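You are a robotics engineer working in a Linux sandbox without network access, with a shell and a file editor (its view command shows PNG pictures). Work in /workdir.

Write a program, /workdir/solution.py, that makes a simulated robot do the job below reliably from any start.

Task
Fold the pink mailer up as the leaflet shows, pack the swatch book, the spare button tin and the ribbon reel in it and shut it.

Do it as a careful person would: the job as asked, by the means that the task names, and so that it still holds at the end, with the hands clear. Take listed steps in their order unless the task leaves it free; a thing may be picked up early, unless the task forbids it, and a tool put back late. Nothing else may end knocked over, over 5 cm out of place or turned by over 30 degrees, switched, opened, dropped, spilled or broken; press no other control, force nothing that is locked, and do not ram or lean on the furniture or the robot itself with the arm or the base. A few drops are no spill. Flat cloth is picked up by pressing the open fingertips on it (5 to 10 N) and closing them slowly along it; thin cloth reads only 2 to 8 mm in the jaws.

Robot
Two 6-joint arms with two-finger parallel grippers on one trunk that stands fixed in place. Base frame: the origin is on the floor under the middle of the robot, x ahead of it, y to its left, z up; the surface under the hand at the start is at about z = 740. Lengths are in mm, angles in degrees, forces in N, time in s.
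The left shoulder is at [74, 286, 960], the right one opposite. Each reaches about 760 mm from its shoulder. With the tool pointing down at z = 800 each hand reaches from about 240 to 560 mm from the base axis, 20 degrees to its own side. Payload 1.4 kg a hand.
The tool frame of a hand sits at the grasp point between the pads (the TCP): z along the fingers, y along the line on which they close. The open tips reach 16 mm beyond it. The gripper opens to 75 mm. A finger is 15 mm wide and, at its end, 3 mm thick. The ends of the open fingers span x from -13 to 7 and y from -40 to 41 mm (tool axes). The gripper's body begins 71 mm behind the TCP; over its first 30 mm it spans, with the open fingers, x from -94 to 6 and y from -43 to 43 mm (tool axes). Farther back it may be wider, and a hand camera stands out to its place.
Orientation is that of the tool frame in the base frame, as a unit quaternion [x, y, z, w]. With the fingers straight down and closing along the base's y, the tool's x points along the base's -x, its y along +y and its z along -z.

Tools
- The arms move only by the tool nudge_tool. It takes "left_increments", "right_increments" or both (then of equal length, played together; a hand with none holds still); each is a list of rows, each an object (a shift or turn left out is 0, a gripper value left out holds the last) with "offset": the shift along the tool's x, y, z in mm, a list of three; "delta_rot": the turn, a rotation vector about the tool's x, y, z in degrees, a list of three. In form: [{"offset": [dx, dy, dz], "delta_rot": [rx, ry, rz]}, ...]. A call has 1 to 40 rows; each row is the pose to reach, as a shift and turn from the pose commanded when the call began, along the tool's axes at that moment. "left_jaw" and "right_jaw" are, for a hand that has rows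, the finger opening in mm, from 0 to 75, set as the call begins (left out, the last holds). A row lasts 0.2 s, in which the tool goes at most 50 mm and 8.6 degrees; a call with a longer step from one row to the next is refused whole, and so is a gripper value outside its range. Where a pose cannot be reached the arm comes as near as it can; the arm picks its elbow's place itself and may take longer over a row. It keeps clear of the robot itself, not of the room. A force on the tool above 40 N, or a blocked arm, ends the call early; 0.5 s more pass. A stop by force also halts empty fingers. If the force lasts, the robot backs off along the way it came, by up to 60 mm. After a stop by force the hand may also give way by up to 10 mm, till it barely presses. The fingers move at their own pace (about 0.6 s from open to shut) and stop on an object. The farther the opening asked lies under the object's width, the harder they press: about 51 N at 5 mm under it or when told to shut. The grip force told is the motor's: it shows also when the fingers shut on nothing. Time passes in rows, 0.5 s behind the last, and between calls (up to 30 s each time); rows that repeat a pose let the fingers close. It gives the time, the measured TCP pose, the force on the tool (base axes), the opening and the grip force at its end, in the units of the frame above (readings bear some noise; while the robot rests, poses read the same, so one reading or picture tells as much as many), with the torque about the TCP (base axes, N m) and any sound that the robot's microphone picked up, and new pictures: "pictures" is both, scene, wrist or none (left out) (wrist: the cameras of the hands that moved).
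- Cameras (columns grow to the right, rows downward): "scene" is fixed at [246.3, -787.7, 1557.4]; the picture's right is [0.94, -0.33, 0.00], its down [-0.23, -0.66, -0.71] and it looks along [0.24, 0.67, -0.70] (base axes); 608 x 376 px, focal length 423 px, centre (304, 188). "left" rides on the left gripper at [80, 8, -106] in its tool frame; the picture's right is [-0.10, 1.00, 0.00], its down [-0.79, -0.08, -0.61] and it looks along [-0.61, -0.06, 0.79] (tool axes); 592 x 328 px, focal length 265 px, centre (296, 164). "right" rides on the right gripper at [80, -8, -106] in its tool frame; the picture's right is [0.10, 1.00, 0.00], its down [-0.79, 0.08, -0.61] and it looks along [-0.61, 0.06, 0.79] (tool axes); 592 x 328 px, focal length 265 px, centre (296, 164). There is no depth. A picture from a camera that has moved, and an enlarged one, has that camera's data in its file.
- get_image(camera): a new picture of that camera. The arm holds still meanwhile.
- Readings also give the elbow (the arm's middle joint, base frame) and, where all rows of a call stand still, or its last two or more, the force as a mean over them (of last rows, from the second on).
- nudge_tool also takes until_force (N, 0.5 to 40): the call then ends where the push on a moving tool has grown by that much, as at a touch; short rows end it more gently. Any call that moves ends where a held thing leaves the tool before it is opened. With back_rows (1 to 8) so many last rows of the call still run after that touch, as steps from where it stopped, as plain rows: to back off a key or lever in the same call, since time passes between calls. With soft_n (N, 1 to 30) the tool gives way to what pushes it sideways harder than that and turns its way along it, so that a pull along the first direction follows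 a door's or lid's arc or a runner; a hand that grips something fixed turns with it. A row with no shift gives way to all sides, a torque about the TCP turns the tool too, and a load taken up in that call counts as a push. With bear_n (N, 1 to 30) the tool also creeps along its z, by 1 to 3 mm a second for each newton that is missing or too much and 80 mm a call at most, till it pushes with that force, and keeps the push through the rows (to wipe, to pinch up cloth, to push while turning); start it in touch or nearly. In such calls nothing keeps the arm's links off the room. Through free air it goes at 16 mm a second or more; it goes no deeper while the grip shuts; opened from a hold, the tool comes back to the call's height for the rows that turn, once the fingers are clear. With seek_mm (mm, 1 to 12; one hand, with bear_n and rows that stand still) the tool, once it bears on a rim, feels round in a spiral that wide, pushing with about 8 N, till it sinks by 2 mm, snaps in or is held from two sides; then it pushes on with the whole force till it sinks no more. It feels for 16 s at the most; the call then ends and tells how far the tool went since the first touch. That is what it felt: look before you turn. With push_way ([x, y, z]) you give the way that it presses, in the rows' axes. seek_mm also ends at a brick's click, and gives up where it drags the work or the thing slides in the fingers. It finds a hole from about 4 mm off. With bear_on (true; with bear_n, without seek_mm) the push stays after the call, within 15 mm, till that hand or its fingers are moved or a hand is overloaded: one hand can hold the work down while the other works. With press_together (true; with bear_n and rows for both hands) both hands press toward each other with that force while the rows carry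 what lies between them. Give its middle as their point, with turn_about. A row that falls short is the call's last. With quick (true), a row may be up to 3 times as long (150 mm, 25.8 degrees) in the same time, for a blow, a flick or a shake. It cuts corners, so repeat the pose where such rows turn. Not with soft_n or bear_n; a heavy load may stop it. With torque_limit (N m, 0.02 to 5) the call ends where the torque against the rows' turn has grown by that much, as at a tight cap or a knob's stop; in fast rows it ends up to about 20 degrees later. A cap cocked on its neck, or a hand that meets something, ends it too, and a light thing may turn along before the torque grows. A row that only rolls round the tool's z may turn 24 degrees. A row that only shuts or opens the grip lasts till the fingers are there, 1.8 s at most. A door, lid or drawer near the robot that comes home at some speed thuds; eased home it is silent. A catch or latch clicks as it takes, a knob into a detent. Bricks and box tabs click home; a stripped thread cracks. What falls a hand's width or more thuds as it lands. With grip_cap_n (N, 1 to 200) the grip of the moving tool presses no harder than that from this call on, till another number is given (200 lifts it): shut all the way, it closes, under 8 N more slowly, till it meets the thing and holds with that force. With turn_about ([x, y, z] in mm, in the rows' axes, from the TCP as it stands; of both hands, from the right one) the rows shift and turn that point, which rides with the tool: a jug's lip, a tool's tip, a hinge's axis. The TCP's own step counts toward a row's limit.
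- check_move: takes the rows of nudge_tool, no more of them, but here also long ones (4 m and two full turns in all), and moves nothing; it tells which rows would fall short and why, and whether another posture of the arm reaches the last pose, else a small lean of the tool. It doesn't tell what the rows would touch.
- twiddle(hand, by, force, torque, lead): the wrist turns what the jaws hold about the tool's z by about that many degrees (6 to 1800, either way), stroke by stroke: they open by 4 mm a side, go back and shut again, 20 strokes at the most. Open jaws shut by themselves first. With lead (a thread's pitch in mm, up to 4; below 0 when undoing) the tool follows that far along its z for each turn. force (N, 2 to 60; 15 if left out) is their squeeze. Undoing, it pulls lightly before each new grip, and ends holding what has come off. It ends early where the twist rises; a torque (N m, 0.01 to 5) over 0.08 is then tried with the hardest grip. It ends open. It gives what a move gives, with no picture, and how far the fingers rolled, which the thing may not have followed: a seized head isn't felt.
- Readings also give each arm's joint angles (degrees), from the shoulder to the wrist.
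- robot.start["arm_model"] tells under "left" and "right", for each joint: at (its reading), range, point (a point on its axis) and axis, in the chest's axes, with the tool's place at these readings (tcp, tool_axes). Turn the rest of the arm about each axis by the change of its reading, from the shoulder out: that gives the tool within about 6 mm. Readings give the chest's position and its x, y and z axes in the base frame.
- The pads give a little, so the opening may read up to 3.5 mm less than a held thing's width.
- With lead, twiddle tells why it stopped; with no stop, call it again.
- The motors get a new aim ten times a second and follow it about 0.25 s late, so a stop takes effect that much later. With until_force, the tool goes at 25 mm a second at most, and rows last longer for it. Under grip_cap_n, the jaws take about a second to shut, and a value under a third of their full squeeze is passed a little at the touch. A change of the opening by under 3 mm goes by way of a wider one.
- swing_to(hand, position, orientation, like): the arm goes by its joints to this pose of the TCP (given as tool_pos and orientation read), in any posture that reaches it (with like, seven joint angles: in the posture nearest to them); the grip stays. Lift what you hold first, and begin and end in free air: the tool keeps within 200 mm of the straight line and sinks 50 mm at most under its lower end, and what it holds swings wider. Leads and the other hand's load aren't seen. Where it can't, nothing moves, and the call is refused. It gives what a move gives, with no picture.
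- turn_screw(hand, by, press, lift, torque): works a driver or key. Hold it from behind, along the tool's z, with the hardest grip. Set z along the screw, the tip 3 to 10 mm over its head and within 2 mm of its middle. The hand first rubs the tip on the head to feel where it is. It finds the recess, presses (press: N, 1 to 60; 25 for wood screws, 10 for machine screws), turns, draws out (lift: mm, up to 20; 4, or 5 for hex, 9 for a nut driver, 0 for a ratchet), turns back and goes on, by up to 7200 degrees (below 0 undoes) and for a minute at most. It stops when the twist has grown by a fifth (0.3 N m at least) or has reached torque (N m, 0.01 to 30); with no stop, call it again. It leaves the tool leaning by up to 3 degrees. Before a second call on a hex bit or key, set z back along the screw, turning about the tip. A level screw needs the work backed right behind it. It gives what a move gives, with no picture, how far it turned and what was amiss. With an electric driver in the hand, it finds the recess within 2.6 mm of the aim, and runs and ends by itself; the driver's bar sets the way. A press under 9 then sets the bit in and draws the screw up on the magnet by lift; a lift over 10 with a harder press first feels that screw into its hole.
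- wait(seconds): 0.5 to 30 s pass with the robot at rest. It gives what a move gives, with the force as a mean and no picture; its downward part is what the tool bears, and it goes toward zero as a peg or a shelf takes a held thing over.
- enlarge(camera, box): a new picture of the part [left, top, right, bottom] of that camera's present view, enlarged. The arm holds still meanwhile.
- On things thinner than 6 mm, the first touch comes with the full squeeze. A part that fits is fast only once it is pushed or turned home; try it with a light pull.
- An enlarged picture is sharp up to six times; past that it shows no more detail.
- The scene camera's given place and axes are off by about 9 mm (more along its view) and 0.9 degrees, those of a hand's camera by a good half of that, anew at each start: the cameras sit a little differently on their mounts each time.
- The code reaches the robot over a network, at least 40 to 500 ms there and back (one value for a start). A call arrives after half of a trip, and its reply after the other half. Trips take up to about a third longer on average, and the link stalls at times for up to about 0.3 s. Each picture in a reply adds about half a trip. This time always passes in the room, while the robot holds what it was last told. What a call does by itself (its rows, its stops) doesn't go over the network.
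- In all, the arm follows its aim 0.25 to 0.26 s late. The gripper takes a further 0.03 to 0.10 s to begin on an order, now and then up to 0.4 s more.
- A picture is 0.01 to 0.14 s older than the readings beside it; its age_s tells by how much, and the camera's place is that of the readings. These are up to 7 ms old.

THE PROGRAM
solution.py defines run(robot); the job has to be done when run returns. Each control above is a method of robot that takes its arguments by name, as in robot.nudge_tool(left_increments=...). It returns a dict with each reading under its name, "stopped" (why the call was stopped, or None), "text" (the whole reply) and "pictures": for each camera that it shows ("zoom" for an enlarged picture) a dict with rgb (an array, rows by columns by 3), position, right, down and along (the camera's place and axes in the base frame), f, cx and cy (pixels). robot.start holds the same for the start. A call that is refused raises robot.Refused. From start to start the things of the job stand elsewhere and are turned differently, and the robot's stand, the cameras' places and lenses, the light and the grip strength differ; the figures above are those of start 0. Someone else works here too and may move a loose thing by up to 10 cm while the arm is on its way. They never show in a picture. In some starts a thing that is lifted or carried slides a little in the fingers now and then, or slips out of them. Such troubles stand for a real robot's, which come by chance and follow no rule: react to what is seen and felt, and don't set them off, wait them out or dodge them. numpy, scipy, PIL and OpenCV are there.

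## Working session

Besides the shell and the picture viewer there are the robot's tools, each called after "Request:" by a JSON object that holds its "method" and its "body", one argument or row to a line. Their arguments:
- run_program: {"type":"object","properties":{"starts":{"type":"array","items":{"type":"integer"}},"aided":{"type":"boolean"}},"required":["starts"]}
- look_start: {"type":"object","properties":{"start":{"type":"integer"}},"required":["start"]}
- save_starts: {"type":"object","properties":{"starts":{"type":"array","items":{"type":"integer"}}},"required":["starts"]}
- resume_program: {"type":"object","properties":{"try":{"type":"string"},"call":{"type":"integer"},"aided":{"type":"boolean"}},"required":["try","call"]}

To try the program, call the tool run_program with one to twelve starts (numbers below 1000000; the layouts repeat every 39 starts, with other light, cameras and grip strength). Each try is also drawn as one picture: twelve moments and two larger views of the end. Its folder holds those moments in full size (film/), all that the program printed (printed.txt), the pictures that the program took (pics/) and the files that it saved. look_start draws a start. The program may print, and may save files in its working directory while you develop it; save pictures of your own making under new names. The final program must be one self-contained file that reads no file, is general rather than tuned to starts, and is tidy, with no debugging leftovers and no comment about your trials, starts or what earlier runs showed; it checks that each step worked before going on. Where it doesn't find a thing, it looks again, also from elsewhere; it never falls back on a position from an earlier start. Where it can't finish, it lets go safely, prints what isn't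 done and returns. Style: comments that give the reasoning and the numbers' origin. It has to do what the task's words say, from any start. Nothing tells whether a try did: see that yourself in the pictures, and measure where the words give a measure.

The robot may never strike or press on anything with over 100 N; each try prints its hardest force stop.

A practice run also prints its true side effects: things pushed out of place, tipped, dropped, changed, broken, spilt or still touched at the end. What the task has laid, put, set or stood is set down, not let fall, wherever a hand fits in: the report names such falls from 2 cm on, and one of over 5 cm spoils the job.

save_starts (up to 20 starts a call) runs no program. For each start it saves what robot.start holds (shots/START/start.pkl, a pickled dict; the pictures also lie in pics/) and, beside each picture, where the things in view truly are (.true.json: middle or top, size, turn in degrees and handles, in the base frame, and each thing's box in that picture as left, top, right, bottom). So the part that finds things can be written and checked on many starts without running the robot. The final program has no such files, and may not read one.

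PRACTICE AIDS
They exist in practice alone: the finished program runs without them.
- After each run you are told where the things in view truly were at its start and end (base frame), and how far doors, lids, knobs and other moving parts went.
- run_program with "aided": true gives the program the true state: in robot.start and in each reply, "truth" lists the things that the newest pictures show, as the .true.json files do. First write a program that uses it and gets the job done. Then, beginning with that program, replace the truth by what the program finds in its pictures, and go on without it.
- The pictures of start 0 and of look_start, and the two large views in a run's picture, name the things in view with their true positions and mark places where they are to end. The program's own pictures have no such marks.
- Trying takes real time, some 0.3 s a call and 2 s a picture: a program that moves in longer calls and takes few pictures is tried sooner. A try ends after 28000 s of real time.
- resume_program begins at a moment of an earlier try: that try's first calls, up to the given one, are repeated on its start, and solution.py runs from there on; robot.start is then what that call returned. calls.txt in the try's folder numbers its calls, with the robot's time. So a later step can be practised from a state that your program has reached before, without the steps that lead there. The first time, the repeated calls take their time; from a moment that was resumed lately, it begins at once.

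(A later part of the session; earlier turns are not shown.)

```bash
cd /workdir; cat src/f_ops.py
```

```text
# ---------------------------------------------------------------- handling the card

# The creases are stiff and springy: one that was bent to A degrees comes back to about 0.55 (A - 8), so a panel has
# to go to 170 to stay upright. They also hold more than the light blank weighs, so one hand keeps the mailer down
# while the other folds. The arms give by 5 to 8 mm a newton sideways; each push is therefore stated with its force.
# A "nose" is the shut fingers pushing on a panel's outer face. Yaws and leans are those that keep the gripper's
# body and its camera off the card, the robot's stand and the other hand.

FLIP_Y = np.diag([1., -1, 1, 1])
FLIP_X = np.diag([-1., 1, 1, 1])
BACK_STOP = 83.5                            # once the side walls are locked, the back ears stop the back wall here


class Place:
    """A frame in which hand poses and forces are written. It may be mirrored, for the other side or hand."""

    def __init__(self, frame):
        self.frame = frame
        self.flip = FLIP_Y if np.linalg.det(frame) < 0 else np.eye(4)

    def __call__(self, tip, yaw=0, lean=(0, 0), finger=(0, 0)):
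        """As hand_pose, but at yaw 0 the camera is on the -y side."""
        return self.frame @ hand_pose(tip, yaw + 90, lean, finger) @ self.flip

    def turned(self, tip, axes, finger):
        """The same with the hand's turn from upright given as a matrix."""
        axes = axes @ rot([0, 0, 90]) @ DOWN
        return self.frame @ pose(axes, np.asarray(tip, float) - axes @ [*finger, TIP]) @ self.flip

    def force(self, *force):
        return self.frame[:3, :3] @ np.array(force, float)


def point_on(name, angles, out, along, off):
    """A point `out` from a panel's hinge, at `along` on it, and `off` the card to the inside."""
    panel = PANELS[name]
    flat = panel.pivot + out * np.cross(EZ, panel.axis) + along * np.abs(panel.axis) + off * EZ
    return apply(panel_frames(angles)[name], flat)


def normal_of(name, angles):
    return panel_frames(angles)[name][:3, 2]


class Holder(Watcher):
    """The ways to keep the mailer down, and to check a fold."""

    def side(self, arm):
        """The mailer's frame, mirrored for the left hand so that +x is always the hand's own side."""
        return Place(self.box @ (FLIP_X if arm is self.left else np.eye(4)))

    def hold(self, arm, spot, lean, force):
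        """Press the mailer's floor to the table with the shut fingers."""
        at = Place(self.box)
        self.move(arm, at((*spot, 10), -90, lean), jaw=0)
        arm.anchor, arm.weight = at((*spot, 1.5), -90, lean), force
        self.press(arm)

    def press(self, arm):
        self.move(arm, arm.anchor, push=(0, 0, -arm.weight), step=7)

    def let_up(self, arm, height=20):
        """Take the push off before moving on, or the fingers would drag the card along."""
        arm.anchor = None
        self.move(arm, shifted(arm.target, 8 * EZ), step=10)
        self.move(arm, shifted(arm.target, (height - 8) * EZ))

    def pinch(self, arm):
        """Shut the fingers and tell whether there is card between them."""
        self.grip(arm, 0)
        return 1 < arm.opening < 2 * CARD

    def handle(self, arm, up=0):
        """The upright front wall serves as a handle. Both hands fit on it at once if they lean apart."""
        return self.side(arm)((48, -HALF_Y, 50 + up), 90, (33, 0))

    def beside_handle(self, arm):
        return self.side(arm)((130, -70, 130), 70, (35, 0))

    def take_handle(self, arm):
        for _ in range(3):
            self.move(arm, self.handle(arm, 45), jaw=45)
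            self.move(arm, self.handle(arm), step=10)
            if self.pinch(arm):
                arm.anchor, arm.weight, self.angles["front"] = self.handle(arm), 12, 90
                return
            self.grip(arm, 45)
            self.move(arm, self.handle(arm, 45), self.beside_handle(arm))
            self.look(arm, "front")
            self.move(arm, self.beside_handle(arm))
        raise Trouble(f"the {arm.name} hand found no front wall to hold")

    def drop_handle(self, arm):
        self.move(arm, arm.anchor, step=7)
        arm.anchor = None
        self.grip(arm, 45)
        self.move(arm, self.handle(arm, 45), self.beside_handle(arm))

    def swap_hold(self, arm):
        """This hand takes the handle over, and the other one is free to fold."""
        self.move(arm, self.side(arm)((110, -70, 130), 90, (33, 0)))
        self.take_handle(arm)
        self.drop_handle(self.other(arm))
        self.press(arm)
        self.look(self.other(arm))

    def slide(self, arm, *places):
        """Slide the mailer by its handle through these places (x, y, yaw), and hold it down at the last."""
        for place in places:
            self.box = box_pose(*place)
            self.move(arm, self.handle(arm, 1), step=15, turn=4)
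        arm.anchor = self.handle(arm)
        self.press(arm)
        self.look(self.other(arm))

    def attempt(self, fold, arm):
        """A fold may catch on the card. Then the hand backs off, and the other one takes its hold up again."""
        try:
            fold(arm)
        except Stopped:
            self.back_off(arm)
            if self.other(arm).anchor is not None:
                self.press(self.other(arm))

    def insist(self, fold, arm, hinge, usual, needed, far=220):
        """Fold and look until the panel springs back little farther than is usual, or at least stays as needed."""
        for _ in range(3):
            self.attempt(fold, arm)
            self.angles[hinge] = usual
            self.look(arm, hinge, far=far)
            if self.angles[hinge] >= (usual + needed) / 2:
                return
        if self.angles[hinge] < needed:
            raise Trouble(f"the mailer's {hinge} panel does not stay folded")


# ---------------------------------------------------------------- the leaflet's second picture: back and front wall

class WallFolder(Holder):
    def scoop(self, arm, at):
        """Work the outer finger under a flat flap. `at` has its origin on the edge, x pointing away from the card.

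        No fingertip slips under card that lies flat. But an upright pad that is pressed on the cut edge takes the
        edge up by friction; the finger then turns about its corner till it lies under the flap.
        """
        def hand(x, z, axes):
            return at.turned((x, 0, z), axes, (-6.5, -35))

        # The first lift only loosens the tuck flap's crease, which holds the most when it is new.
        upright = rot([0, 6, 0])
        self.move(arm, hand(8, 20, upright), jaw=70)
        self.move(arm, hand(6, -1, upright), step=5, push=at.force(0, 0, -1.5))
        self.move(arm, (hand(-1, -1, upright), at.force(-3, 0, -1)), (hand(-1, 18, upright), at.force(-3, 0, 0.7)),
                  (hand(-1, 1, upright), at.force(-3, 0, 0)), step=3.5)
        corner = rot([0, 5, 0]) @ rot([-1, 0, 0]) @ rot([0, 0, 4])
        self.move(arm, hand(4, 2, upright), (hand(4, -1, corner), at.force(0, 0, -1.5)), step=5)
        self.move(arm, hand(-1, -1, corner), step=4, push=at.force(-4, 0, -1))
        spun = rot([18, 0, 0]) @ corner
        turned = rot([0, 0, -14]) @ spun
        laid = rot([0, 37, 0]) @ turned
        self.move(arm, *(hand(-1, 14, axes) for axes in (corner, spun, turned, laid)), step=4, turn=4,
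                  push=at.force(-4, 0, 0.7))
        self.move(arm, hand(-17, 14, laid), step=5, push=at.force(-1, 0, 0.5))

    def raise_back(self, left):
        """Back wall, lid and tuck flap go up as one: the long lever bends the crease that is farthest away."""
        at, edge = Place(self.box), Place(self.box @ pose(rot([0, 0, 90]), (-20, 305.6, 0)) @ FLIP_Y)
        self.swing(left, edge.turned((8, 0, 80), rot([0, 6, 0]), (-6.5, -35)))
        self.scoop(left, edge)
        self.see((0, 150, 30), 300)

        def arc(angle, out=228):
            return at(point_on("back", {"back": angle}, out, -20, -1.5), -90,
                      (np.interp(angle, [5, 30], [-10, -25]), np.interp(angle, [5, 30], [42, 30])), (0, 35))

        self.move(left, *((arc(angle), 1.2 * at.force(*normal_of("back", {"back": angle})))
                          for angle in range(10, 131, 10)), step=14)
        self.see((0, 50, 100), 300)
        self.move(left, *(arc(angle) for angle in range(120, 59, -10)), arc(50, 240), arc(48, 290), step=20)

    def crease_back(self, left):
        """The nose slides down from the tuck flap to the back wall itself and presses that well past upright.

        The wall has to stay above 83 degrees: if it leans more, its ears rise and keep the side walls from locking.
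        """
        at, first = Place(self.box), min(self.angles["back"] - 5, 60)
        deepest = 152 if self.angles["back"] < 75 else 154

        def nose(angle, out, lean, force=0):
            angles = {"back": angle}
            sideways = np.interp(out, [80, 220, 275], [-12, -30, -40])
            return (at(point_on("back", angles, out, 0, -4), -90, (sideways, lean)),
                    force * at.force(*normal_of("back", angles)))

        self.move(left, nose(first, 275, 38), jaw=0)
        self.move(left, nose(first, 215, 42), nose(70, 205, 42), nose(85, 160, 42, 0.4), nose(95, 110, 38, 1),
                  nose(110, 70, 30, 2), nose(125, 58, 22, 3), nose(137, 54, 15, 3), step=12)
        # From 138 degrees on the ears lie on the side flaps and have to bend too, which takes about 10 N.
        last = nose(deepest, 56, 12, 10)
        self.move(left, last, step=4)
        self.press_on(left, last[0], 18)
        self.see((0, 0, 60), 300)
        self.move(left, nose(125, 62, 22), nose(100, 70, 35), nose(70, 85, 52), nose(45, 130, 52), step=12)

    def fold_back(self):
        """The right hand holds the floor, lying low enough for the lid to pass over it."""
        left, right = self.left, self.right
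        self.swing(right, Place(self.box)((0, -25, 70), -90, (0, -55)))
        self.hold(right, (0, -25), (0, -55), 15)
        self.insist(self.raise_back, left, "back", 57, 25, 300)
        self.let_up(right, 12)
        self.hold(right, (0, -50), (0, -55), 14)
        self.insist(self.crease_back, left, "back", 90, 80, 300)
        self.let_up(right)

    def on_lid(self, angle, out=225):
        return Place(self.box)(point_on("back", {"back": angle}, out, -20, 4), -90, (-30, 5))

    def raise_front(self, right):
        """Drawing the lid back tips the whole blank up by 20 degrees, so that the front wall can be pinched."""
        left, first = self.left, self.angles.get("front", 0) + 10

        def hand(angle, tilt=0, out=50):
            frame = turn_about(PANELS["back"].pivot, (-tilt, 0, 0))
            tip = point_on("front", {"front": angle}, out, 22 + (50 - out) / 2, 0)
            axes = rot([90 - angle - tilt, 0, 0]) @ rot([0, -25, 0]) @ rot([0, 0, -90])
            return Place(self.box).turned(apply(frame, tip), axes, (0, 0))

        self.move(right, Place(self.box)((15, -150, 60), -90, (0, -50)))
        self.move(left, self.on_lid(68, 285), self.on_lid(103, 285), self.on_lid(103), jaw=0)
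        self.move(left, *(self.on_lid(angle) for angle in (92, 82, 72, 63, 55, 49)), step=14)
        self.angles["back"] = 72            # a crease has friction: drawn back, the wall stays this much lower
        self.move(right, hand(first, 20, 95), jaw=75)
        self.move(right, hand(first, 20), step=12)
        held = self.pinch(right)
        self.see((0, 0, 60), 300)
        self.move(left, self.on_lid(63), self.on_lid(73, 285))
        if not held:
            self.move(right, hand(first, 20, 100))
            return
        # The pinch turns the wall while the table holds the floor. On the way the blank is drawn to where the
        # right hand reaches the next poses best.
        self.move(right, hand(25, 10), hand(45, 1), step=8, turn=4)
        self.box = box_pose(*self.first + [-5, -16, 3])
        self.move(right, hand(60, 1), step=10)
        self.move(right, *(hand(angle) for angle in range(75, 106, 15)), turn=5, push=(0, 0, -3))
        self.see((0, 0, 60), 300)
        self.move(right, *(hand(angle) for angle in (90, 70, 52)))
        self.grip(right, 30)
        self.move(right, hand(52, 0, 100))

    def crease_front(self, right):
        at = Place(self.box)

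        def nose(angle, force=0, out=56):
            angles = {"front": angle}
            return (at(point_on("front", angles, out, -30, -4), -90, (0, -50)),
                    force * at.force(*normal_of("front", angles)))

        self.move(right, nose(28, 0, 105), jaw=0)
        self.move(right, nose(28), nose(45), nose(60, 1), nose(80, 2), nose(95, 3), nose(110, 3), nose(125, 3),
                  nose(137, 3), step=8)
        self.move(right, nose(158, 13, 54), step=4)     # the ears hold the wall up at about 148
        self.see((0, -50, 30))
        self.move(right, nose(125), nose(100), nose(70, 0, 70), nose(55, 0, 110), step=12)

    def fold_front(self):
        left, right = self.left, self.right
        # From the usual distance the camera would see the half raised wall edge on.
        self.insist(self.raise_front, right, "front", 50, 34, 110)
        self.move(right, self.lookout(right, self.box[:3, 3], 300))
        self.move(left, self.on_lid(95, 280), Place(self.box)((-55, 20, 110), -90, (-10, 0)))
        self.hold(left, (-55, 30), (-10, 0), 18)
        self.insist(self.crease_front, right, "front", 85, 70)

    def bring_round(self):
        """Turn the mailer to face the robot, so that each hand has one side of it."""
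        self.park(self.right)
        self.let_up(self.left, 90)
        self.take_handle(self.left)
        self.slide(self.left, *self.detour)


# ---------------------------------------------------------------- third to fifth picture: ears and side walls

# The poses are written for the right side ("R"); side() mirrors them for the left hand.

class SideFolder(WallFolder):
    def fold_back_ear(self, arm):
        """Two strokes, since the wrist cannot turn far enough for one: halfway from behind, the rest from the side."""
        at = self.side(arm)

        def nose(angle, force=0, out=34):
            angles = {"back": 87, "back ear R": angle}
            return (at(point_on("back ear R", angles, out, 76, -4), -22, (46, np.interp(angle, [0, 80], [-15, -25]))),
                    force * at.force(*normal_of("back ear R", angles)))

        def shove(angle, force=0, out=41):
            angles = {"back": np.interp(angle, [60, 175], [80, 58]), "back ear R": angle}   # the wall gives way too
            return (at(point_on("back ear R", angles, out, 84, -5), 90, (46, -22)),
                    force * at.force(*normal_of("back ear R", angles)))

        # Creasing the back wall has bent this ear outward by up to 30 degrees, so the nose starts behind that.
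        self.move(arm, at((190, 40, 90), -22, (46, -15)), at((170, 99, 24), -22, (46, -17)), jaw=0)
        self.move(arm, at((132, 99, 20), -22, (46, -17)), at((124, 86, 20), -22, (46, -15)), step=12)
< truncated lines 308-314 >
...60)), at((165, 10, 60), 90, (40, -10)), step=12)

    def fold_front_ear(self, arm):
        """Creasing the front wall has bent this ear outward by up to 40 degrees, so the nose starts behind that."""
        at = self.side(arm)

        def nose(angle, force=0, out=38):
            angles = {"front": 90, "front ear R": angle}
            return (at(point_on("front ear R", angles, out, -98.5, -4), 95, (32, 12)),
                    force * at.force(*normal_of("front ear R", angles)))

        self.move(arm, at((175, -60, 70), 95, (32, 12)), at((155, -108, 50), 95, (32, 12)), nose(-50, 0, 45), jaw=0)
        self.move(arm, nose(-25), nose(0, 1), *(nose(angle, 2) for angle in range(20, 161, 20)), step=7)
        self.see((90, 0, 30), 150)
        self.move(arm, *(nose(angle) for angle in (130, 100, 60)), at((160, -30, 90), 95, (32, 12)), step=12)

    def fold_ears(self, arm):
        # The side wall takes an ear along if that stands at 68 degrees or more.
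        self.insist(self.fold_back_ear, arm, "back ear " + arm.end, 91, 68)
        self.insist(self.fold_front_ear, arm, "front ear " + arm.end, 91, 68)

    def draw_lid(self, arm):
        """Push the leaning back wall upright again. Else its ear stands in the way of the inner wall's tabs."""
        at = self.side(arm)

        def hook(angle, x, force=0):
            angles = {"back": angle}
            return (at(point_on("back", angles, 135, x, -4), -60, (50, -5)),
                    force * at.force(*normal_of("back", angles)))

        self.move(arm, at((185, -20, 100), 0, (40, 0)), hook(80, 175), hook(57, 170), hook(57, 125), jaw=0)
        self.move(arm, hook(75, 125), hook(95, 125, 0.5), step=12)
        self.move(arm, hook(78, 125), hook(76, 175), step=8)

    def under_flap(self, arm, outer, top, out, lean, jaw=0, force=0):
        """A fingertip on the side flap's lower face, `out` beyond the outer wall, when its hinges stand so."""
        at, angles = self.side(arm), {"outer R": outer, "top R": top}
        return (at(point_on("top R", angles, out, -22, -2), 0, (lean, -18), (0, jaw / 2 + 2)),
                force * at.force(*normal_of("top R", angles)))

    def start_side(self, arm):
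        """The other hand lifts the mailer so that the nose gets under the side flap, which is then bent up a little."""
        at, other = self.side(arm), self.other(arm)
        self.move(arm, at((230, -20, 80), 0, (50, 0)), at((275, -28, 12), 0, (52, -8)), jaw=0)
        self.move(other, other.anchor, shifted(other.anchor, 32 * EZ), step=8)
        self.move(arm, at((226, -28, 8), 0, (52, -8)), step=10)
        self.move(other, other.anchor, step=8)
        self.press(other)
        self.move(arm, *(self.under_flap(arm, angle, 0, 58, 50, 0, 1.3) for angle in (15, 30, 45, 55)), step=10)
        self.see((90, 0, 30), 200)
        self.move(arm, *(self.under_flap(arm, angle, 0, out, 50) for angle, out in ((35, 58), (20, 62), (15, 105))),
                  step=14)
        self.move(arm, at((270, -35, 130), 0, (45, 0)))

    def roll_side(self, arm):
        """Raise the flap against the ears and push it over their tops, without letting it spring back."""
        at = self.side(arm)

        def nose(*values):
            return self.under_flap(arm, *values)

        self.move(arm, at((270, -35, 130), 0, (45, 0)), nose(12, 0, 105, 50), nose(12, 0, 58, 50), jaw=0)
        self.move(arm, *(nose(angle, 0, 58, 50, 0, 1) for angle in (30, 45, 60)), step=10)
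        # The jaws open: one finger goes on pushing the flap, and the other comes down outside the outer wall.
        self.move(arm, nose(60, 0, 58, 45, 68, 1), jaw=68, step=12)
        self.move(arm, nose(75, 0, 56, 40, 68, 1), nose(90, 5, 54, 35, 68, 1.5), step=10)
        self.move(arm, nose(90, 25, 52, 28, 68, 3), nose(90, 50, 50, 18, 68, 3), step=8)
        self.move(arm, nose(90, 75, 46, 6, 68, 3), nose(90, 95, 45, 0, 68, 3), step=8)
        self.see((90, 0, 30), 200)
        self.move(arm, self.astride(arm, 113, 62, 68, 3), step=6)
        self.finish_side(arm)

    def roll_again(self, arm):
        """A flap that was rolled once stays curled. The fingers get astride it as it leans, and turn up with it."""
        at = self.side(arm)

        def fork(outer, z):
            turn = turn_about(PANELS["outer R"].pivot, (0, 90 - outer, 0))
            return at.frame @ turn @ inverse(at.frame) @ self.astride(arm, 99, z, 68)[0]

        first = min(self.angles["outer " + arm.end], 50) - 8
        self.move(arm, fork(first, 140), jaw=68)
        self.move(arm, fork(first, 62), *((fork(outer, 62), at.force(-1, 0, -1)) for outer in (55, 70, 85)), step=8)
        self.finish_side(arm)

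    def finish_side(self, arm):
        if arm.lag < 9:                     # else a finger stands on the wall
            self.roll_down(arm)
        self.grip(arm, max(24, arm.opening))
        self.move(arm, self.astride(arm, 102, 105, arm.jaw))

    def astride(self, arm, x, z, jaw, down=0, outward=0):
        """The open fingers astride a side wall, the outer one at x."""
        at = self.side(arm)
        return at((x, -22, z), 0, (0, -18), (0, -jaw / 2)), at.force(outward, 0, -down)

    def roll_down(self, arm):
        """The jaws close as they sink, so the inner finger follows the inner wall's arc down to the floor.

        The three layers are 9 mm thick. Squeezed so, the tabs still stand on the floor beside their slots; they
        drop in when the inner finger alone pushes the wall outward and rubs it down.
        """
        self.move(arm, self.astride(arm, 99, 56, 68, 3), step=6)
        for jaw, z in ((56, 43), (46, 31), (37, 24)):
            if arm.lag > 12:                # the flap has caught, and going on would crush it
                return
            self.move(arm, self.astride(arm, 95, z, jaw, 2), jaw=jaw, step=6)
        for z, force in ((19, 3), (16, 4.5), (22, 3), (16, 6)):
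            self.move(arm, self.astride(arm, 95, z, 28, 1), jaw=28, step=6)
            for jaw in (18, 9):
                self.move(arm, self.astride(arm, 95, z, jaw), jaw=jaw, rest=2)
            self.see((90, 0, 30), 200)
            if self.clicks < 2:
                self.move(arm, self.astride(arm, 95, z, 9, 0, force), step=6)
                self.move(arm, self.astride(arm, 99, z, 13, 0, force), self.astride(arm, 99, z - 6, 13, 2 * force, force),
                          jaw=13, step=3, rest=1)
                self.see((90, 0, 30), 200)
                self.move(arm, arm.pose, step=6)
            if self.clicks >= 2:
                return

    def side_stands(self, arm):
        """A click between two calls goes unheard. But only its tabs keep a wall upright once it is let go."""
        outer, top, inner = (f"{name} {arm.end}" for name in ("outer", "top", "inner"))
        self.locked.add(arm.end)
        self.angles.update({outer: 90, top: 81, inner: 99, "back ear " + arm.end: 90, "front ear " + arm.end: 90})
        self.look(arm, *[outer] * (self.clicks < 2))
        if self.angles[outer] >= 80:
            self.angles[outer] = 90
            return True
        self.locked.remove(arm.end)
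        self.angles.update({outer: 47, top: 42, inner: 60})
        self.look(arm, outer, top, inner)
        return False

    def fold_side(self, arm):
        self.insist(self.start_side, arm, "outer " + arm.end, 20, 12)
        if not self.locked:                 # the first locked wall keeps the back wall upright from then on
            self.insist(self.draw_lid, arm, "back", 87, 78)
        self.ckpt("drawn" + arm.end)
        for _ in range(3):
            self.clicks = 0
            self.attempt(self.roll_again if self.angles.get("inner " + arm.end, 0) > 35 else self.roll_side, arm)
            if self.side_stands(arm):
                return
        raise Trouble(f"the tabs of the {arm.name} wall did not lock")

    def fold_sides(self):
        left, right = self.left, self.right
        self.fold_ears(right)
        self.swap_hold(right)
        self.ckpt("swap1")
        self.fold_ears(left)
        self.fold_side(left)
        self.swap_hold(left)
        self.ckpt("swap2")
        self.fold_side(right)
        self.drop_handle(left)
        self.look(left)
        for arm in (left, right):
            self.park(arm)


# ---------------------------------------------------------------- sixth and seventh picture: the lid

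class LidFolder(SideFolder):
    def fold_wing(self, arm):
        """The wing is pressed flat to the lid, so that it stays square and finds its way in between the side walls."""
        at = self.side(arm)

        def nose(angle, force=0, out=54):
            angles = {"back": BACK_STOP, "lid": np.interp(angle, [0, 20, 60, 100], [0, 10, 4, 0]), "wing R": angle}
            lean = np.interp(angle, [0, 70, 172], [55, 52, 36]), np.interp(angle, [0, 70, 172], [0, -22, -48])
            return (at(point_on("wing R", angles, out, 190, -4), 45, lean),
                    force * at.force(*normal_of("wing R", angles)))

        self.move(arm, at((185, 20, 135), 45, (55, 0)), at((175, 90, 132), 45, (55, 0)), nose(-15), jaw=0)
        self.move(arm, nose(0, 1), nose(20, 3), nose(40, 3), step=7)
        self.move(arm, *(nose(angle, 2) for angle in range(60, 161, 20)), nose(175, 2.5), step=8)
        self.see((60, 50, 100), 200)
        self.move(arm, *(nose(angle) for angle in (150, 120, 90, 65)), at((160, 0, 140), 45, (52, -22)), step=12)

    def fold_tuck(self, arm):
        """The tuck flap is pinched and turned only to about 100 degrees: its spring is what will hold the lid shut."""
        at = self.side(arm)

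        def hand(angle, out=30, force=0):
            angles = {"back": BACK_STOP, "tuck": angle}
            axes = rot([angle + BACK_STOP - 90, 0, 0]) @ rot([0, 35, 0]) @ rot([0, 0, 90])
            return (at.turned(point_on("tuck", angles, out, 25 + (out - 30) * 0.7, 0), axes, (0, 0)),
                    at.force(0, force, 0))

        angle, beside = self.angles.get("tuck", 0), at((170, 30, 245), 90, (40, 0))
        self.move(arm, beside, hand(angle, 78), jaw=45)
        self.move(arm, hand(angle), step=10)
        if self.pinch(arm):
            self.move(arm, *(hand(turn, 30, 2 if turn < 50 else 1.3) for turn in (20, 40, 60, 80, 96) if turn > angle),
                      turn=4)
            self.see((0, 50, 150), 200)
            angle = 50
            self.move(arm, hand(75), hand(angle))
        self.grip(arm, 30)
        self.move(arm, hand(angle, 90), beside)

    def fold_flaps(self):
        left, right = self.left, self.right
        self.move(left, self.beside_handle(left))
        self.take_handle(left)
        self.press(left)
        self.look(right)
        self.insist(self.fold_wing, right, "wing R", 93, 81)
        self.swap_hold(right)
        self.insist(self.fold_wing, left, "wing L", 93, 81)
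        self.slide(right, self.shutting)
        self.ckpt("wings")
        self.insist(self.fold_tuck, left, "tuck", 48, 30)
        self.drop_handle(right)
        self.look(left)

    def lid_rise(self):
        """By how many degrees the lid stands above level."""
        return 180 - self.angles["back"] - self.angles.get("lid", 0)

    def lower_lid(self, arm):
        """The open fingers straddle the tuck flap's crease: one lowers the lid, the other keeps the flap bent in.

        The flap's end clears the front wall only if it is bent by 107 degrees or more when the lid passes 35.
        Meanwhile the other hand holds the mailer down on the top of its side wall.
        """
        at, other = self.side(arm), self.other(arm)
        self.move(other, self.side(other)((100, -10, 110), 0, (28, -15)), jaw=0)
        self.move(other, self.side(other)((90.5, -5, 82), 0, (28, -15)))
        other.anchor, other.weight = self.side(other)((90.5, -5, 74.6), 0, (28, -15)), 12
        self.press(other)

        def fork(rise, up=0, along=0, across=0, lean=None):
            back = np.interp(rise, [75, 180 - BACK_STOP], [91, BACK_STOP])
            angles = {"back": back, "lid": 180 - back - rise}
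            axes = rot([82 - rise if lean is None else lean, 0, 0]) @ rot([0, 20, 0])
            tip = point_on("lid", angles, 85, 0, -1.4) + up * axes[:, 2]
            return (at.turned(tip, axes @ rot([0, 0, 90]), (0, -22)),
                    at.force(*panel_frames(angles)["lid"][:3, :3] @ [0, -along, across]))

        first = min(self.lid_rise(), 180 - BACK_STOP)
        self.move(arm, at((150, 60, 270), 90, (30, 0)), fork(first, 95), jaw=44)
        self.move(arm, fork(first, 75))
        self.move(arm, fork(first, 45), fork(first - 4.5, 15, 2.5), fork(first - 11.5, 0, 3.3), step=7)
        self.see((0, 0, 120), 200)
        self.move(arm, *(fork(rise, 0, 3, 2.5) for rise in (75, 65) if rise < first - 11.5),
                  *(fork(rise, 0, 2.5, 1.5) for rise in (55, 45, 38) if rise < first - 11.5), turn=3)
        self.see((0, 0, 120), 200)
        self.move(arm, *(fork(rise, 0, 2.5, 1.5) for rise in (32, 27)), turn=2)
        # The flap is in. The hand rights itself, so that its outer finger stays above the front wall.
        self.move(arm, fork(23, 0, 1, 2, 42), fork(17, 0, 0, 2.5, 28), fork(8, 0, 0, 3, 20), step=5, turn=3)
        self.see((0, 0, 120), 200)
        self.move(arm, fork(11, 0, 0, 0, 20), fork(11, 50, 0, 0, 20), step=10)

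    def press_lid(self, arm):
        """Press the lid home. The tuck flap has pushed the front wall out a little; the other hand sets that upright."""
        at, other = self.side(arm), self.other(arm)

        def nose(y, z=60):
            return self.side(other)((55, y, z), 80, (33, -18))

        self.move(arm, at((55, -30, 140), 90, (30, 0)), jaw=0)
        self.move(arm, at((40, -35, 95), 90, (30, 0)), step=10)
        arm.anchor, arm.weight = at((40, -35, HEIGHT), 90, (30, 0)), 12
        self.press(arm)
        self.see((0, 0, 120), 200)
        self.move(other, self.beside_handle(other), nose(-95, 100), nose(-85), jaw=0)
        self.move(other, nose(-HALF_Y - 4), step=5, push=at.force(0, 3, 0), rest=1)
        self.see((0, 0, 120), 200)
        self.move(other, nose(-80), step=8)
        self.move(other, nose(-95, 100), self.beside_handle(other))

    def shut(self):
        left, right = self.left, self.right
        for _ in range(5):
            pressing = self.lid_rise() < 32             # the tuck flap is inside the front wall
            self.attempt(self.press_lid if pressing else self.lower_lid, left)
            self.angles.update(back=91, lid=91 if pressing else 80, tuck=88 if pressing else 96)
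            for arm in (left, right):
                if arm.anchor is not None:
                    self.let_up(arm, 70)
            self.park(right)
            self.look(left, "lid")
            if pressing and self.lid_rise() < 6:        # the pictures tell a shut lid's angle to about 4 degrees
                self.park(left)
                return
        raise Trouble("the lid does not stay shut")
```

```bash
cd /workdir; cat src/a_geom.py src/b_arm.py src/c_motion.py src/d_blank.py
```

```text
import contextlib
import copy
import math
import re

import cv2
import numpy as np
from scipy.spatial.transform import Rotation

# ---------------------------------------------------------------- geometry helpers

EX, EY, EZ = np.eye(3)


def rot(vector):
    """Rotation matrix of a rotation vector in degrees."""
    return cv2.Rodrigues(np.radians(np.asarray(vector, float)))[0]


def rotvec(matrix):
    return np.degrees(Rotation.from_matrix(matrix[:3, :3]).as_rotvec())


def pose(matrix=None, origin=(0, 0, 0)):
    out = np.eye(4)
    if matrix is not None:
        out[:3, :3] = matrix
    out[:3, 3] = origin
    return out


def inverse(frame):
    return pose(frame[:3, :3].T, -frame[:3, :3].T @ frame[:3, 3])


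def apply(frame, points):
    return np.asarray(points, float) @ frame[:3, :3].T + frame[:3, 3]


def shifted(frame, shift):
    return pose(frame[:3, :3], frame[:3, 3] + shift)


def turn_about(point, vector):
    matrix = rot(vector)
    return pose(matrix, point - matrix @ point)


def unit(vector):
    vector = np.asarray(vector, float)
    return vector / np.linalg.norm(vector, axis=-1, keepdims=True)


def wrap(angle):
    return (angle + 180) % 360 - 180


def sind(angle):
    return math.sin(math.radians(angle))


def cosd(angle):
    return math.cos(math.radians(angle))


def between(first, second, share):
    step = rotvec(first[:3, :3].T @ second[:3, :3])
    return pose(first[:3, :3] @ rot(share * step), first[:3, 3] + share * (second[:3, 3] - first[:3, 3]))


def distance(first, second):
    """How far two poses lie apart: (mm, degrees)."""
    return (np.linalg.norm(first[:3, 3] - second[:3, 3]),
            np.linalg.norm(rotvec(first[:3, :3].T @ second[:3, :3])))


ALL_ROUND = unit([way for way in np.mgrid[-1:2, -1:2, -1:2].reshape(3, -1).T if way.any()])


class Trouble(Exception):
    """A step did not work."""


class Stopped(Trouble):
    """The robot ended a move because the hand met something."""


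# ---------------------------------------------------------------- arm model

# Link lengths and joint ranges are those of robot.start["arm_model"].
SIDES = {"left": 1, "right": -1}
JOINT_RANGE = np.array([[-148, 173], [-88, 118], [22, 175], [-88, 88], [2, 178], [-118, 118.]])
UPPER_ARM, FOREARM, FOREARM_RISE, WRIST, HAND, HAND_OFFSET = 264, 245, 60, 74, 166.3, 44
TOOL_AT_ZERO = np.array([[0, 0, 1.], [0, 1, 0], [-1, 0, 0]])
DOWN = np.diag([-1., 1, -1])
TIP = 16                                    # the fingertips reach this far beyond the TCP
# Degrees by which friction keeps each joint behind its aim, and the joints' stiffness in N mm a degree.
FRICTION_LAG = np.array([0.25, 0.6, 0.55, 0.35, 0.42, 0.42])
STIFFNESS = np.radians([80e3, 80e3, 80e3, 10e3, 10e3, 10e3])
# One sigma of what is unknown of an arm: joint zeros (deg), camera mount (deg, mm), sag (deg a N m),
# play under gravity (deg), link lengths (mm), stand (deg, mm), play behind the last motion (deg).
ARM_SIGMA = np.r_[0.7, 0.8, 1.2, 4, 2, 4, [0.5] * 3, [3.5] * 3, 0.07, 0.2, 0.5, 0.8, 0.06, 0.1, 0.15, 0.15,
                  [2] * 3, 0.4, 0.6, 0.2, 12, 6, 3, [0.06] * 6]
PLAY = np.array([0.15, 0.05, 0.02, 0.05, 0.1, 0.1])
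# The stand that carries the arms, with the margin that the robot keeps from it (found with check_move).
STAND_X, STAND_Z = 160, 860
OWN_ARM = 80                                # the camera stays this far from the middle of its own shoulder and upper arm
WALL = 540                                  # until the table's ends have been seen, the hands stay this near its middle
# Balls (tool x, y, z, radius) that cover the camera, the gripper's body and the wrist.
HAND_BALLS = np.array([[87, 0, -115, 24], [-75, 30, -80, 20], [-75, -30, -80, 20], [-15, 30, -80, 20],
                       [-15, -30, -80, 20], [-44, 0, -115, 38], [-44, 0, -166, 48]])


def chain(side, q, stretch=(0, 0, 0)):
    """Tool pose, and a point on and the direction of each joint's axis."""
    foot = np.array([60, 300. * side, 960])
    turned = rot([0, 0, -side * q[0]])
    shoulder = foot + 20 * turned[:, 0]
    across = turned[:, 1]
    elbow = shoulder + turned @ rot([0, q[1], 0]) @ [0, 0, UPPER_ARM + stretch[0]]
    wrist = elbow + turned @ rot([0, q[1] + q[2] - 90, 0]) @ [FOREARM + stretch[1], 0, FOREARM_RISE]
    pitched = turned @ rot([0, q[1] + q[2] + q[3] - 90, 0])
    knuckle = wrist + (WRIST + stretch[2]) * pitched[:, 0]
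    hand = pitched @ rot([0, 0, side * (q[4] - 90)]) @ rot([-side * q[5], 0, 0])
    tool = pose(hand @ TOOL_AT_ZERO, knuckle + hand @ [HAND, 0, -HAND_OFFSET])
    return (tool, np.array([foot, shoulder, elbow, wrist, knuckle, knuckle]),
            np.array([-side * EZ, across, across, across, side * pitched[:, 2], -side * hand[:, 0]]))


def joints_for(side, tool):
    """Joint angles for a tool pose (elbow up), and the room left to the nearest limit (below 0: out of reach)."""
    knuckle = tool[:3, 3] - HAND * tool[:3, 2] - HAND_OFFSET * tool[:3, 0] - [60, 300 * side, 960]
    azimuth = math.atan2(knuckle[1], knuckle[0])
    hand = rot([0, 0, -math.degrees(azimuth)]) @ tool[:3, :3] @ TOOL_AT_ZERO.T
    yaw = math.asin(max(-1, min(1, hand[1, 0])))
    pitch = (math.atan2(-hand[2, 0], hand[0, 0]) + math.pi / 2) % (2 * math.pi) - math.pi / 2
    roll = math.atan2(-hand[1, 2], hand[1, 1])
    out = math.hypot(knuckle[0], knuckle[1]) - 20 - WRIST * math.cos(pitch)
    up = knuckle[2] + WRIST * math.sin(pitch)
    reach, lower = math.hypot(out, up), math.hypot(FOREARM, FOREARM_RISE)
    bend = math.acos(max(-1, min(1, (reach ** 2 - UPPER_ARM ** 2 - lower ** 2) / (2 * UPPER_ARM * lower))))
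    shoulder = math.atan2(out, up) - math.atan2(lower * math.sin(bend), UPPER_ARM + lower * math.cos(bend))
    elbow = bend + math.atan2(FOREARM_RISE, FOREARM)
    q = np.degrees([-side * azimuth, shoulder, elbow, pitch - shoulder - elbow + math.pi / 2,
                    math.pi / 2 + side * yaw, -side * roll])
    room = min((q - JOINT_RANGE[:, 0]).min(), (JOINT_RANGE[:, 1] - q).min())
    return q, room - max(0, reach - UPPER_ARM - lower)


def gravity_torque(side, q):
    """Rough torque of the links' weight on each joint in N m; only its course with the posture matters."""
    tool, at, axes = chain(side, q)
    centres = np.array([(at[1] + at[2]) / 2, (at[2] + at[3]) / 2, (at[3] + at[4]) / 2,
                        at[4] + 20 * tool[:3, 2], at[4] + 80 * tool[:3, 2]])
    weights = 9.81e-3 * np.array([1.5, 1.0, 0.45, 0.4, 0.7])
    levers = np.array([weights[j - 1:] @ (centres[j - 1:] - at[j]) for j in range(1, 5)])
    return axes[1:5, 1] * levers[:, 0] - axes[1:5, 0] * levers[:, 1]


def true_pose(side, q, errors, way=0, load=None):
    """Where the tool really is at the motor angles q, if the arm has these errors (see ARM_SIGMA)."""
    load = gravity_torque(side, q) if load is None else load
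    real = q + errors[:6] + (errors[29:35] - PLAY) * way
    real[1:5] += errors[12:16] * load + errors[16:20] * np.tanh(load / 0.15)
    stand = shifted(turn_about(np.array([60, 300. * side, 960]), errors[23:26]), errors[26:29])
    return stand @ chain(side, real, errors[20:23])[0]


def camera_mount(side, errors):
    """The hand camera (x right, y down, z along) in the tool frame: the stated mount plus its error."""
    along = unit([-0.609, -0.060 * side, 0.791])
    right = unit([-0.098 * side, 0.995, 0])
    stated = pose(np.c_[right, np.cross(along, right), along], [79.6, 7.8 * side, -106])
    return stated @ pose(rot(errors[6:9]), errors[9:12])


def hand_pose(tip, yaw=0, lean=(0, 0), finger=(0, 0)):
    """Tool pose that has the point `finger` (tool x, y) of the fingers' end at `tip`.

    At yaw 0 the camera is on the -x side; lean is the way (x, y) and the angle by which the wrist leans over.
    """
    axes = rot([-lean[1], lean[0], 0]) @ rot([0, 0, yaw]) @ DOWN
    return pose(axes, np.asarray(tip, float) - axes @ [finger[0], finger[1], TIP])


class Arm:
    """One arm: what it was told, what it reads, and the errors that turn readings into true poses."""

    def __init__(self, name, reading):
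        self.name, self.side, self.end = name, SIDES[name], name[0].upper()
        self.errors = np.zeros(len(ARM_SIGMA))
        self.gains = np.ones(3)             # what takes the colour cast out of its camera's pictures
        self.read(reading)
        self.aim = self.q.copy()            # the joint angles of the commanded pose
        self.goal = self.q.copy()           # the same without the lead that makes up for friction
        self.way = np.zeros(6)              # the way each joint went last
        self.push = np.zeros(3)             # the force with which the fingertips are meant to push
        self.jaw = self.opening
        self.wall = WALL                    # how far to its own side the furniture begins
        self.anchor, self.weight = None, 0  # the pose in which it holds the mailer down, and the force
        self.load = None                    # the thing that it carries

    def read(self, reading):
        stated = pose(Rotation.from_quat(reading[self.name + "_orientation"]).as_matrix(),
                      reading[self.name + "_tool_pos"])
        self.q = joints_for(self.side, stated)[0]
        self.opening = reading[self.name + "_opening"]
        self.joints = list(reading[self.name + "_joint angles"])

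    def pose_at(self, q):
        return true_pose(self.side, q, self.errors)

    @property
    def pose(self):
        return true_pose(self.side, self.q, self.errors, self.way)

    @property
    def tip(self):
        return apply(self.pose, [0, 0, TIP])

    @property
    def target(self):
        return self.pose_at(self.goal - self.give(self.goal - self.give(self.goal, self.push), self.push))

    @property
    def lag(self):
        """How far something holds the fingertips off their target."""
        return np.linalg.norm(self.tip - apply(self.target, [0, 0, TIP]))

    def solve(self, tool):
        """Motor angles that truly bring the tool to this pose, and their room."""
        stated = tool
        for _ in range(3):
            stated = stated @ inverse(self.pose_at(joints_for(self.side, stated)[0])) @ tool
        return joints_for(self.side, stated)

    def room(self, tool, push=(0, 0, 0)):
        """How much room a pose leaves: degrees to the joints' ends, or half the mm to the robot and the furniture."""
        q, room = self.solve(tool)
        q = q + self.give(q, push)
        stated, at, axes = chain(self.side, q)
        room = min(room, (q - JOINT_RANGE[:, 0]).min(), (JOINT_RANGE[:, 1] - q).min())
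        # Two more balls cover the wrist's motors, one of which stands out by 90 mm.
        motors, radii = [at[3], at[4] + 60 * self.side * axes[4]], np.r_[HAND_BALLS[:, 3], 45, 42]
        for frame in (tool, stated):
            x, y, z = np.r_[apply(frame, HAND_BALLS[:, :3]), motors].T
            gaps = np.minimum(np.hypot(np.maximum(x - STAND_X, 0), np.maximum(z - STAND_Z, 0)), self.wall - self.side * y)
            room = min(room, (gaps - radii).min() / 2)
        own = np.linspace([at[0] - 80 * EZ, at[1]], [at[0], at[2]], 6).reshape(-1, 3)
        return min(room, (np.linalg.norm(own - apply(stated, HAND_BALLS[0, :3]), axis=1).min() - OWN_ARM) / 2)

    def within_reach(self, tool):
        """Motor angles for this pose, or if the joints end before it, for one turned a little about the fingertips."""
        q, room = self.solve(tool)
        if room > 1:
            return q
        tip = apply(tool, [0, 0, TIP])
        for angle in range(2, 25, 2):
            turned = max((turn_about(tip, angle * axis) @ tool for axis in ALL_ROUND), key=self.room)
            if self.room(turned) > 1:
                return self.solve(turned)[0]
        raise Trouble(f"the {self.name} hand cannot reach {np.round(tip)}")

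    def give(self, q, force):
        """By how many degrees the soft joints give when the fingertips push with this force."""
        tool, at, axes = chain(self.side, q)
        return np.cross(axes, apply(tool, [0, 0, TIP]) - at) @ force / STIFFNESS

    def softness(self, q):
        """The matrix that turns a force on the fingertips into the mm by which they give."""
        tool, at, axes = chain(self.side, q)
        levers = np.cross(axes, apply(tool, [0, 0, TIP]) - at)
        return np.radians(levers.T / STIFFNESS) @ levers

    def force(self):
        """The force with which the fingertips push, from how far the joints stand off their aim."""
        tool, at, axes = chain(self.side, self.q)
        levers = np.radians(np.cross(axes, apply(tool, [0, 0, TIP]) - at))
        scale = np.radians(1) * STIFFNESS
        return np.linalg.lstsq(levers / (scale * FRICTION_LAG)[:, None], (self.goal - self.q) / FRICTION_LAG,
                               rcond=None)[0]


# ---------------------------------------------------------------- moving

class Robot:
    """Both arms, moved along paths of true poses."""

    def __init__(self, robot):
        self.robot = robot
        self.arms = {name: Arm(name, robot.start) for name in SIDES}
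        self.left, self.right = self.arms["left"], self.arms["right"]
        self.clicks = 0                     # of tabs that went home
        self.locked = set()                 # the ends (R, L) whose walls are locked
        self.box, self.angles = None, {}    # the mailer's frame and its hinges' angles, as far as they are known

    def other(self, arm):
        return self.left if arm is self.right else self.right

    def call(self, tool, **arguments):
        reply = getattr(self.robot, tool)(**arguments)
        if "left_tool_pos" in reply:
            for arm in self.arms.values():
                arm.read(reply)
        self.clicks += reply.get("heard", "").count("click")
        return reply

    def line(self, arm, stations, step=25, turn=6, push=(0, 0, 0)):
        """Joint angles for rows along straight lines through these poses, while the push grows to `push`.

        A station is a pose, or a pose with a push of its own.
        """
        rows, last = [], arm.target
        for station in stations:
            goal, force = station if isinstance(station, tuple) else (station, push)
            force = np.asarray(force, float)
            far, angle = distance(last, goal)
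            q = arm.solve(goal)[0]
            far += distance(chain(arm.side, q + arm.give(q, force - arm.push))[0], chain(arm.side, q)[0])[0]
            count = max(1, math.ceil(max(far / step, angle / turn) - 1e-3))
            for share in np.arange(1, count + 1) / count:
                q = arm.within_reach(between(last, goal, share))
                rows.append(q + arm.give(q, arm.push + share * (force - arm.push)))
            last, arm.push = goal, force
        return rows

    def lead(self, rows):
        """For each arm rows of (goal, aim, way): the aim is ahead of the goal by each joint's friction lag."""
        led, parts = {}, 1
        for arm, path in rows.items():
            states = [(arm.goal, arm.aim, arm.way)]
            for q in path:
                way = np.clip(states[-1][2] + (q - states[-1][0]) / 0.15, -1, 1)
                states.append((q, q + FRICTION_LAG * way, way))
            tools = [chain(arm.side, aim)[0] for _, aim, _ in states]
            # A row may go 50 mm and 8.6 degrees; longer ones are split.
            parts = np.maximum(parts, np.ceil((np.array(list(map(distance, tools, tools[1:]))) / [47, 8.2]).max(1)))
            led[arm] = np.array(states)
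        return {arm: [row for k, count in enumerate(parts) for row in np.linspace(*states[k:k + 2], int(count) + 1)[1:]]
                for arm, states in led.items()}

    def play(self, rows, jaws=None, rest=0, **options):
        """Send rows of joint angles, {arm: rows}."""
        jaws = jaws or {}
        rows = {**{arm: [arm.goal] for arm in jaws}, **rows}
        count = max(map(len, rows.values())) + rest
        rows = self.lead({arm: path + path[-1:] * (count - len(path)) for arm, path in rows.items()})
        moving, resumed = list(rows), 0
        while any(rows.values()):
            arguments = dict(options)
            for arm, path in rows.items():
                back, steps = inverse(chain(arm.side, arm.aim)[0]), []
                for arm.goal, arm.aim, arm.way in path[:40]:
                    step = back @ chain(arm.side, arm.aim)[0]
                    steps.append({"offset": step[:3, 3].tolist(), "delta_rot": rotvec(step).tolist()})
                arguments[arm.name + "_increments"] = steps
                if arm in jaws:
                    arm.jaw = arguments[arm.name + "_jaw"] = float(jaws[arm])
            reply = self.call("nudge_tool", **arguments)
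            stop = reply["stopped"] or next((key for key in reply if "out of reach" in key), None)
            if not stop:
                rows = {arm: path[40:] for arm, path in rows.items()}
                continue
            row = re.search(r"row (\d+)", stop)
            done = int(row.group(1)) - 1 if row else 0
            rows = {arm: [goal for goal, _, _ in rows[arm][min(done, len(rows[arm]) - 1):]] if arm in rows
                    else [arm.goal] for arm in self.arms.values()}
            for arm in rows:
                self.take_stock(arm)
            resumed += 1
            # Card that snaps away from the fingers reads as a lost hold, and it may jolt the hand that stands still.
            # Neither is a reason to give up the move: the caller checks what came of it.
            harmless = "held thing left" in stop or any(f"({arm.name} hand)" in stop for arm in rows if arm not in moving)
            if not harmless or resumed > 4:
                for arm in rows:
                    arm.push = np.zeros(3)
                raise Stopped("a move ended early: " + stop)
            count = max(map(len, rows.values()))
            rows = self.lead({arm: list(np.linspace(arm.q, path[0], 5)[1:]) + path + path[-1:] * (count - len(path))
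                              for arm, path in rows.items()})

    def take_stock(self, arm):
        """A stop changes the commanded poses of both arms by an unknown amount. An absolute order makes it known."""
        arm.aim, arm.goal, arm.way = arm.q.copy(), arm.q.copy(), np.zeros(6)
        tool = chain(arm.side, arm.aim)[0]
        with contextlib.suppress(self.robot.Refused):
            self.call("swing_to", hand=arm.name, position=tool[:3, 3].tolist(), like=arm.joints,
                      orientation=Rotation.from_matrix(tool[:3, :3]).as_quat().tolist())

    def move(self, arm, *stations, step=25, turn=6, jaw=None, rest=0, push=(0, 0, 0), **options):
        self.play({arm: self.line(arm, stations, step, turn, push)}, None if jaw is None else {arm: jaw}, rest, **options)

    def grip(self, arm, jaw, **options):
        self.play({}, {arm: jaw}, rest=3, **options)

    def swing(self, arm, goal, jaw=None, rest=0):
        """Go to a pose by the shortest way of the joints."""
        q, far = arm.within_reach(goal), distance(arm.target, goal)
        count = int(max(np.abs(q - arm.goal).max() / 4.5, far[0] / 30, far[1] / 6)) + 1
        self.play({arm: [arm.goal + (q - arm.goal) * (k + 1) / count for k in range(count)]},
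                  None if jaw is None else {arm: jaw}, rest)

    def press_on(self, arm, goal, limit, slack=1.5, tries=3):
        """Push harder, up to `limit` N, until the soft arm has really brought the fingertips to this pose."""
        for _ in range(tries):
            short = apply(goal, [0, 0, TIP]) - arm.tip
            if np.linalg.norm(short) < slack:
                return True
            push = arm.push + np.linalg.solve(arm.softness(arm.q), short)
            self.move(arm, goal, step=5, push=push * min(1, limit / np.linalg.norm(push)))
        return np.linalg.norm(apply(goal, [0, 0, TIP]) - arm.tip) < slack

    def retreat(self, arm, goals):
        """Go to the first of these poses that leaves room enough, or as far toward it as the robot allows."""
        with contextlib.suppress(Stopped):
            self.move(arm, max(goals, key=lambda goal: min(arm.room(goal), 2)))

    def rise(self, arm, height):
        """Straight up, or as near to that as the arm reaches, till the fingertips are this high over the table."""
        target = arm.target
        up = max(0, TABLE + height - apply(target, [0, 0, TIP])[2])
        home = unit(([60, 300 * arm.side, 0] - target[:3, 3]) * [1, 1, 0])
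        self.retreat(arm, [shifted(target, up * (EZ + slope * home)) for slope in (0, 0.2, -0.2, 0.5, -0.5, 1)])

    def back_off(self, arm):
        """After a stop: let go of any card, and draw the fingers out along their own line."""
        if 1 < arm.opening < 15:
            self.grip(arm, arm.opening + 15)
        self.retreat(arm, [arm.target @ pose(origin=(0, 0, -far)) for far in (70, 45, 20)])

    def park(self, arm):
        self.swing(arm, hand_pose([330, 400 * arm.side, 930], -35 * arm.side))


# ---------------------------------------------------------------- the mailer

# The mailer's frame: origin in the middle of the floor's card, x to the right wall, y to the lid, z up.
# All measures are those of the die-cut blank, in mm.
TABLE = 740
CARD = 2.8
HALF_X, HALF_Y, HEIGHT = 93.2, 56.5, 73


class Panel:
    def __init__(self, parent, pivot, axis, outline):
        self.parent = parent
        self.pivot, self.axis = np.array([*pivot, 0.]), np.array([*axis, 0.])
        self.outline = np.array(outline, float)     # counter-clockwise, as it lies in the flat blank


def make_panels():
    def mirrored(half):
        return half + [(-x, y) for x, y in half[::-1]]

    panels = {
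        "floor": Panel(None, (0, 0), (0, 0), mirrored([(93.2, -56.5), (93.2, 56.5)])),
        "front": Panel("floor", (0, -56.5), (-1, 0),
                       mirrored([(0.1, -118.3), (7.8, -121.5), (11, -129.3), (90.7, -129.3), (90.7, -56.5)])),
        "back": Panel("floor", (0, 56.5), (1, 0), mirrored([(90.6, 56.5), (90.6, 129.6)])),
        "lid": Panel("back", (0, 129.6), (1, 0), mirrored([(83, 129.6), (83, 239.2)])),
        "tuck": Panel("lid", (0, 239.2), (1, 0), mirrored(
            [(77.7, 239.2), (77.7, 283.5), (76, 291.8), (71.3, 299), (64.2, 303.9), (55.8, 305.6)])),
    }
    ear = [(90, 59.8), (138.9, 59.8), (142.9, 63.8), (142.9, 111.5), (117.5, 125.7), (90, 127.4)]
    for end, sign in (("R", 1), ("L", -1)):
        for name, parent, outline in (
                ("back ear", "back", ear),
                ("front ear", "front", [(x, -y) for x, y in ear[::-1]]),
                ("outer", "floor", [(93.2, -56.3), (98.2, -57.9), (166.4, -57.9), (166.4, 57.9), (98.2, 57.9),
                                    (93.2, 56.3)]),
                ("top", "outer " + end, [(166.4, -53.9), (173.2, -53.9), (173.2, 53.9), (166.4, 53.9)]),
                ("inner", "top " + end, [(173.2, -53.9), (245, -50.6), (245, 50.6), (173.2, 53.9)]),
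                ("wing", "lid", [(82, 132.2), (92.3, 133.6), (103.4, 137.6), (115.9, 145.4), (132.5, 161.1),
                                 (146.4, 178.5), (146.4, 210), (82, 232.8)])):
            panels[f"{name} {end}"] = Panel(parent, (sign * outline[0][0], 0), (0, -sign),
                                            [(sign * x, y) for x, y in outline][::sign])
    return panels


PANELS = make_panels()
HINGES = [name for name in PANELS if name != "floor"]


def panel_frames(angles):
    """For each panel the map from its place in the flat blank to its place when folded by these angles."""
    frames = {"floor": np.eye(4)}
    for name in HINGES:
        panel = PANELS[name]
        frames[name] = frames[panel.parent] @ turn_about(panel.pivot, panel.axis * angles.get(name, 0))
    return frames


def box_pose(x, y, yaw):
    return pose(rot([0, 0, yaw]), [x, y, TABLE + CARD / 2])
```

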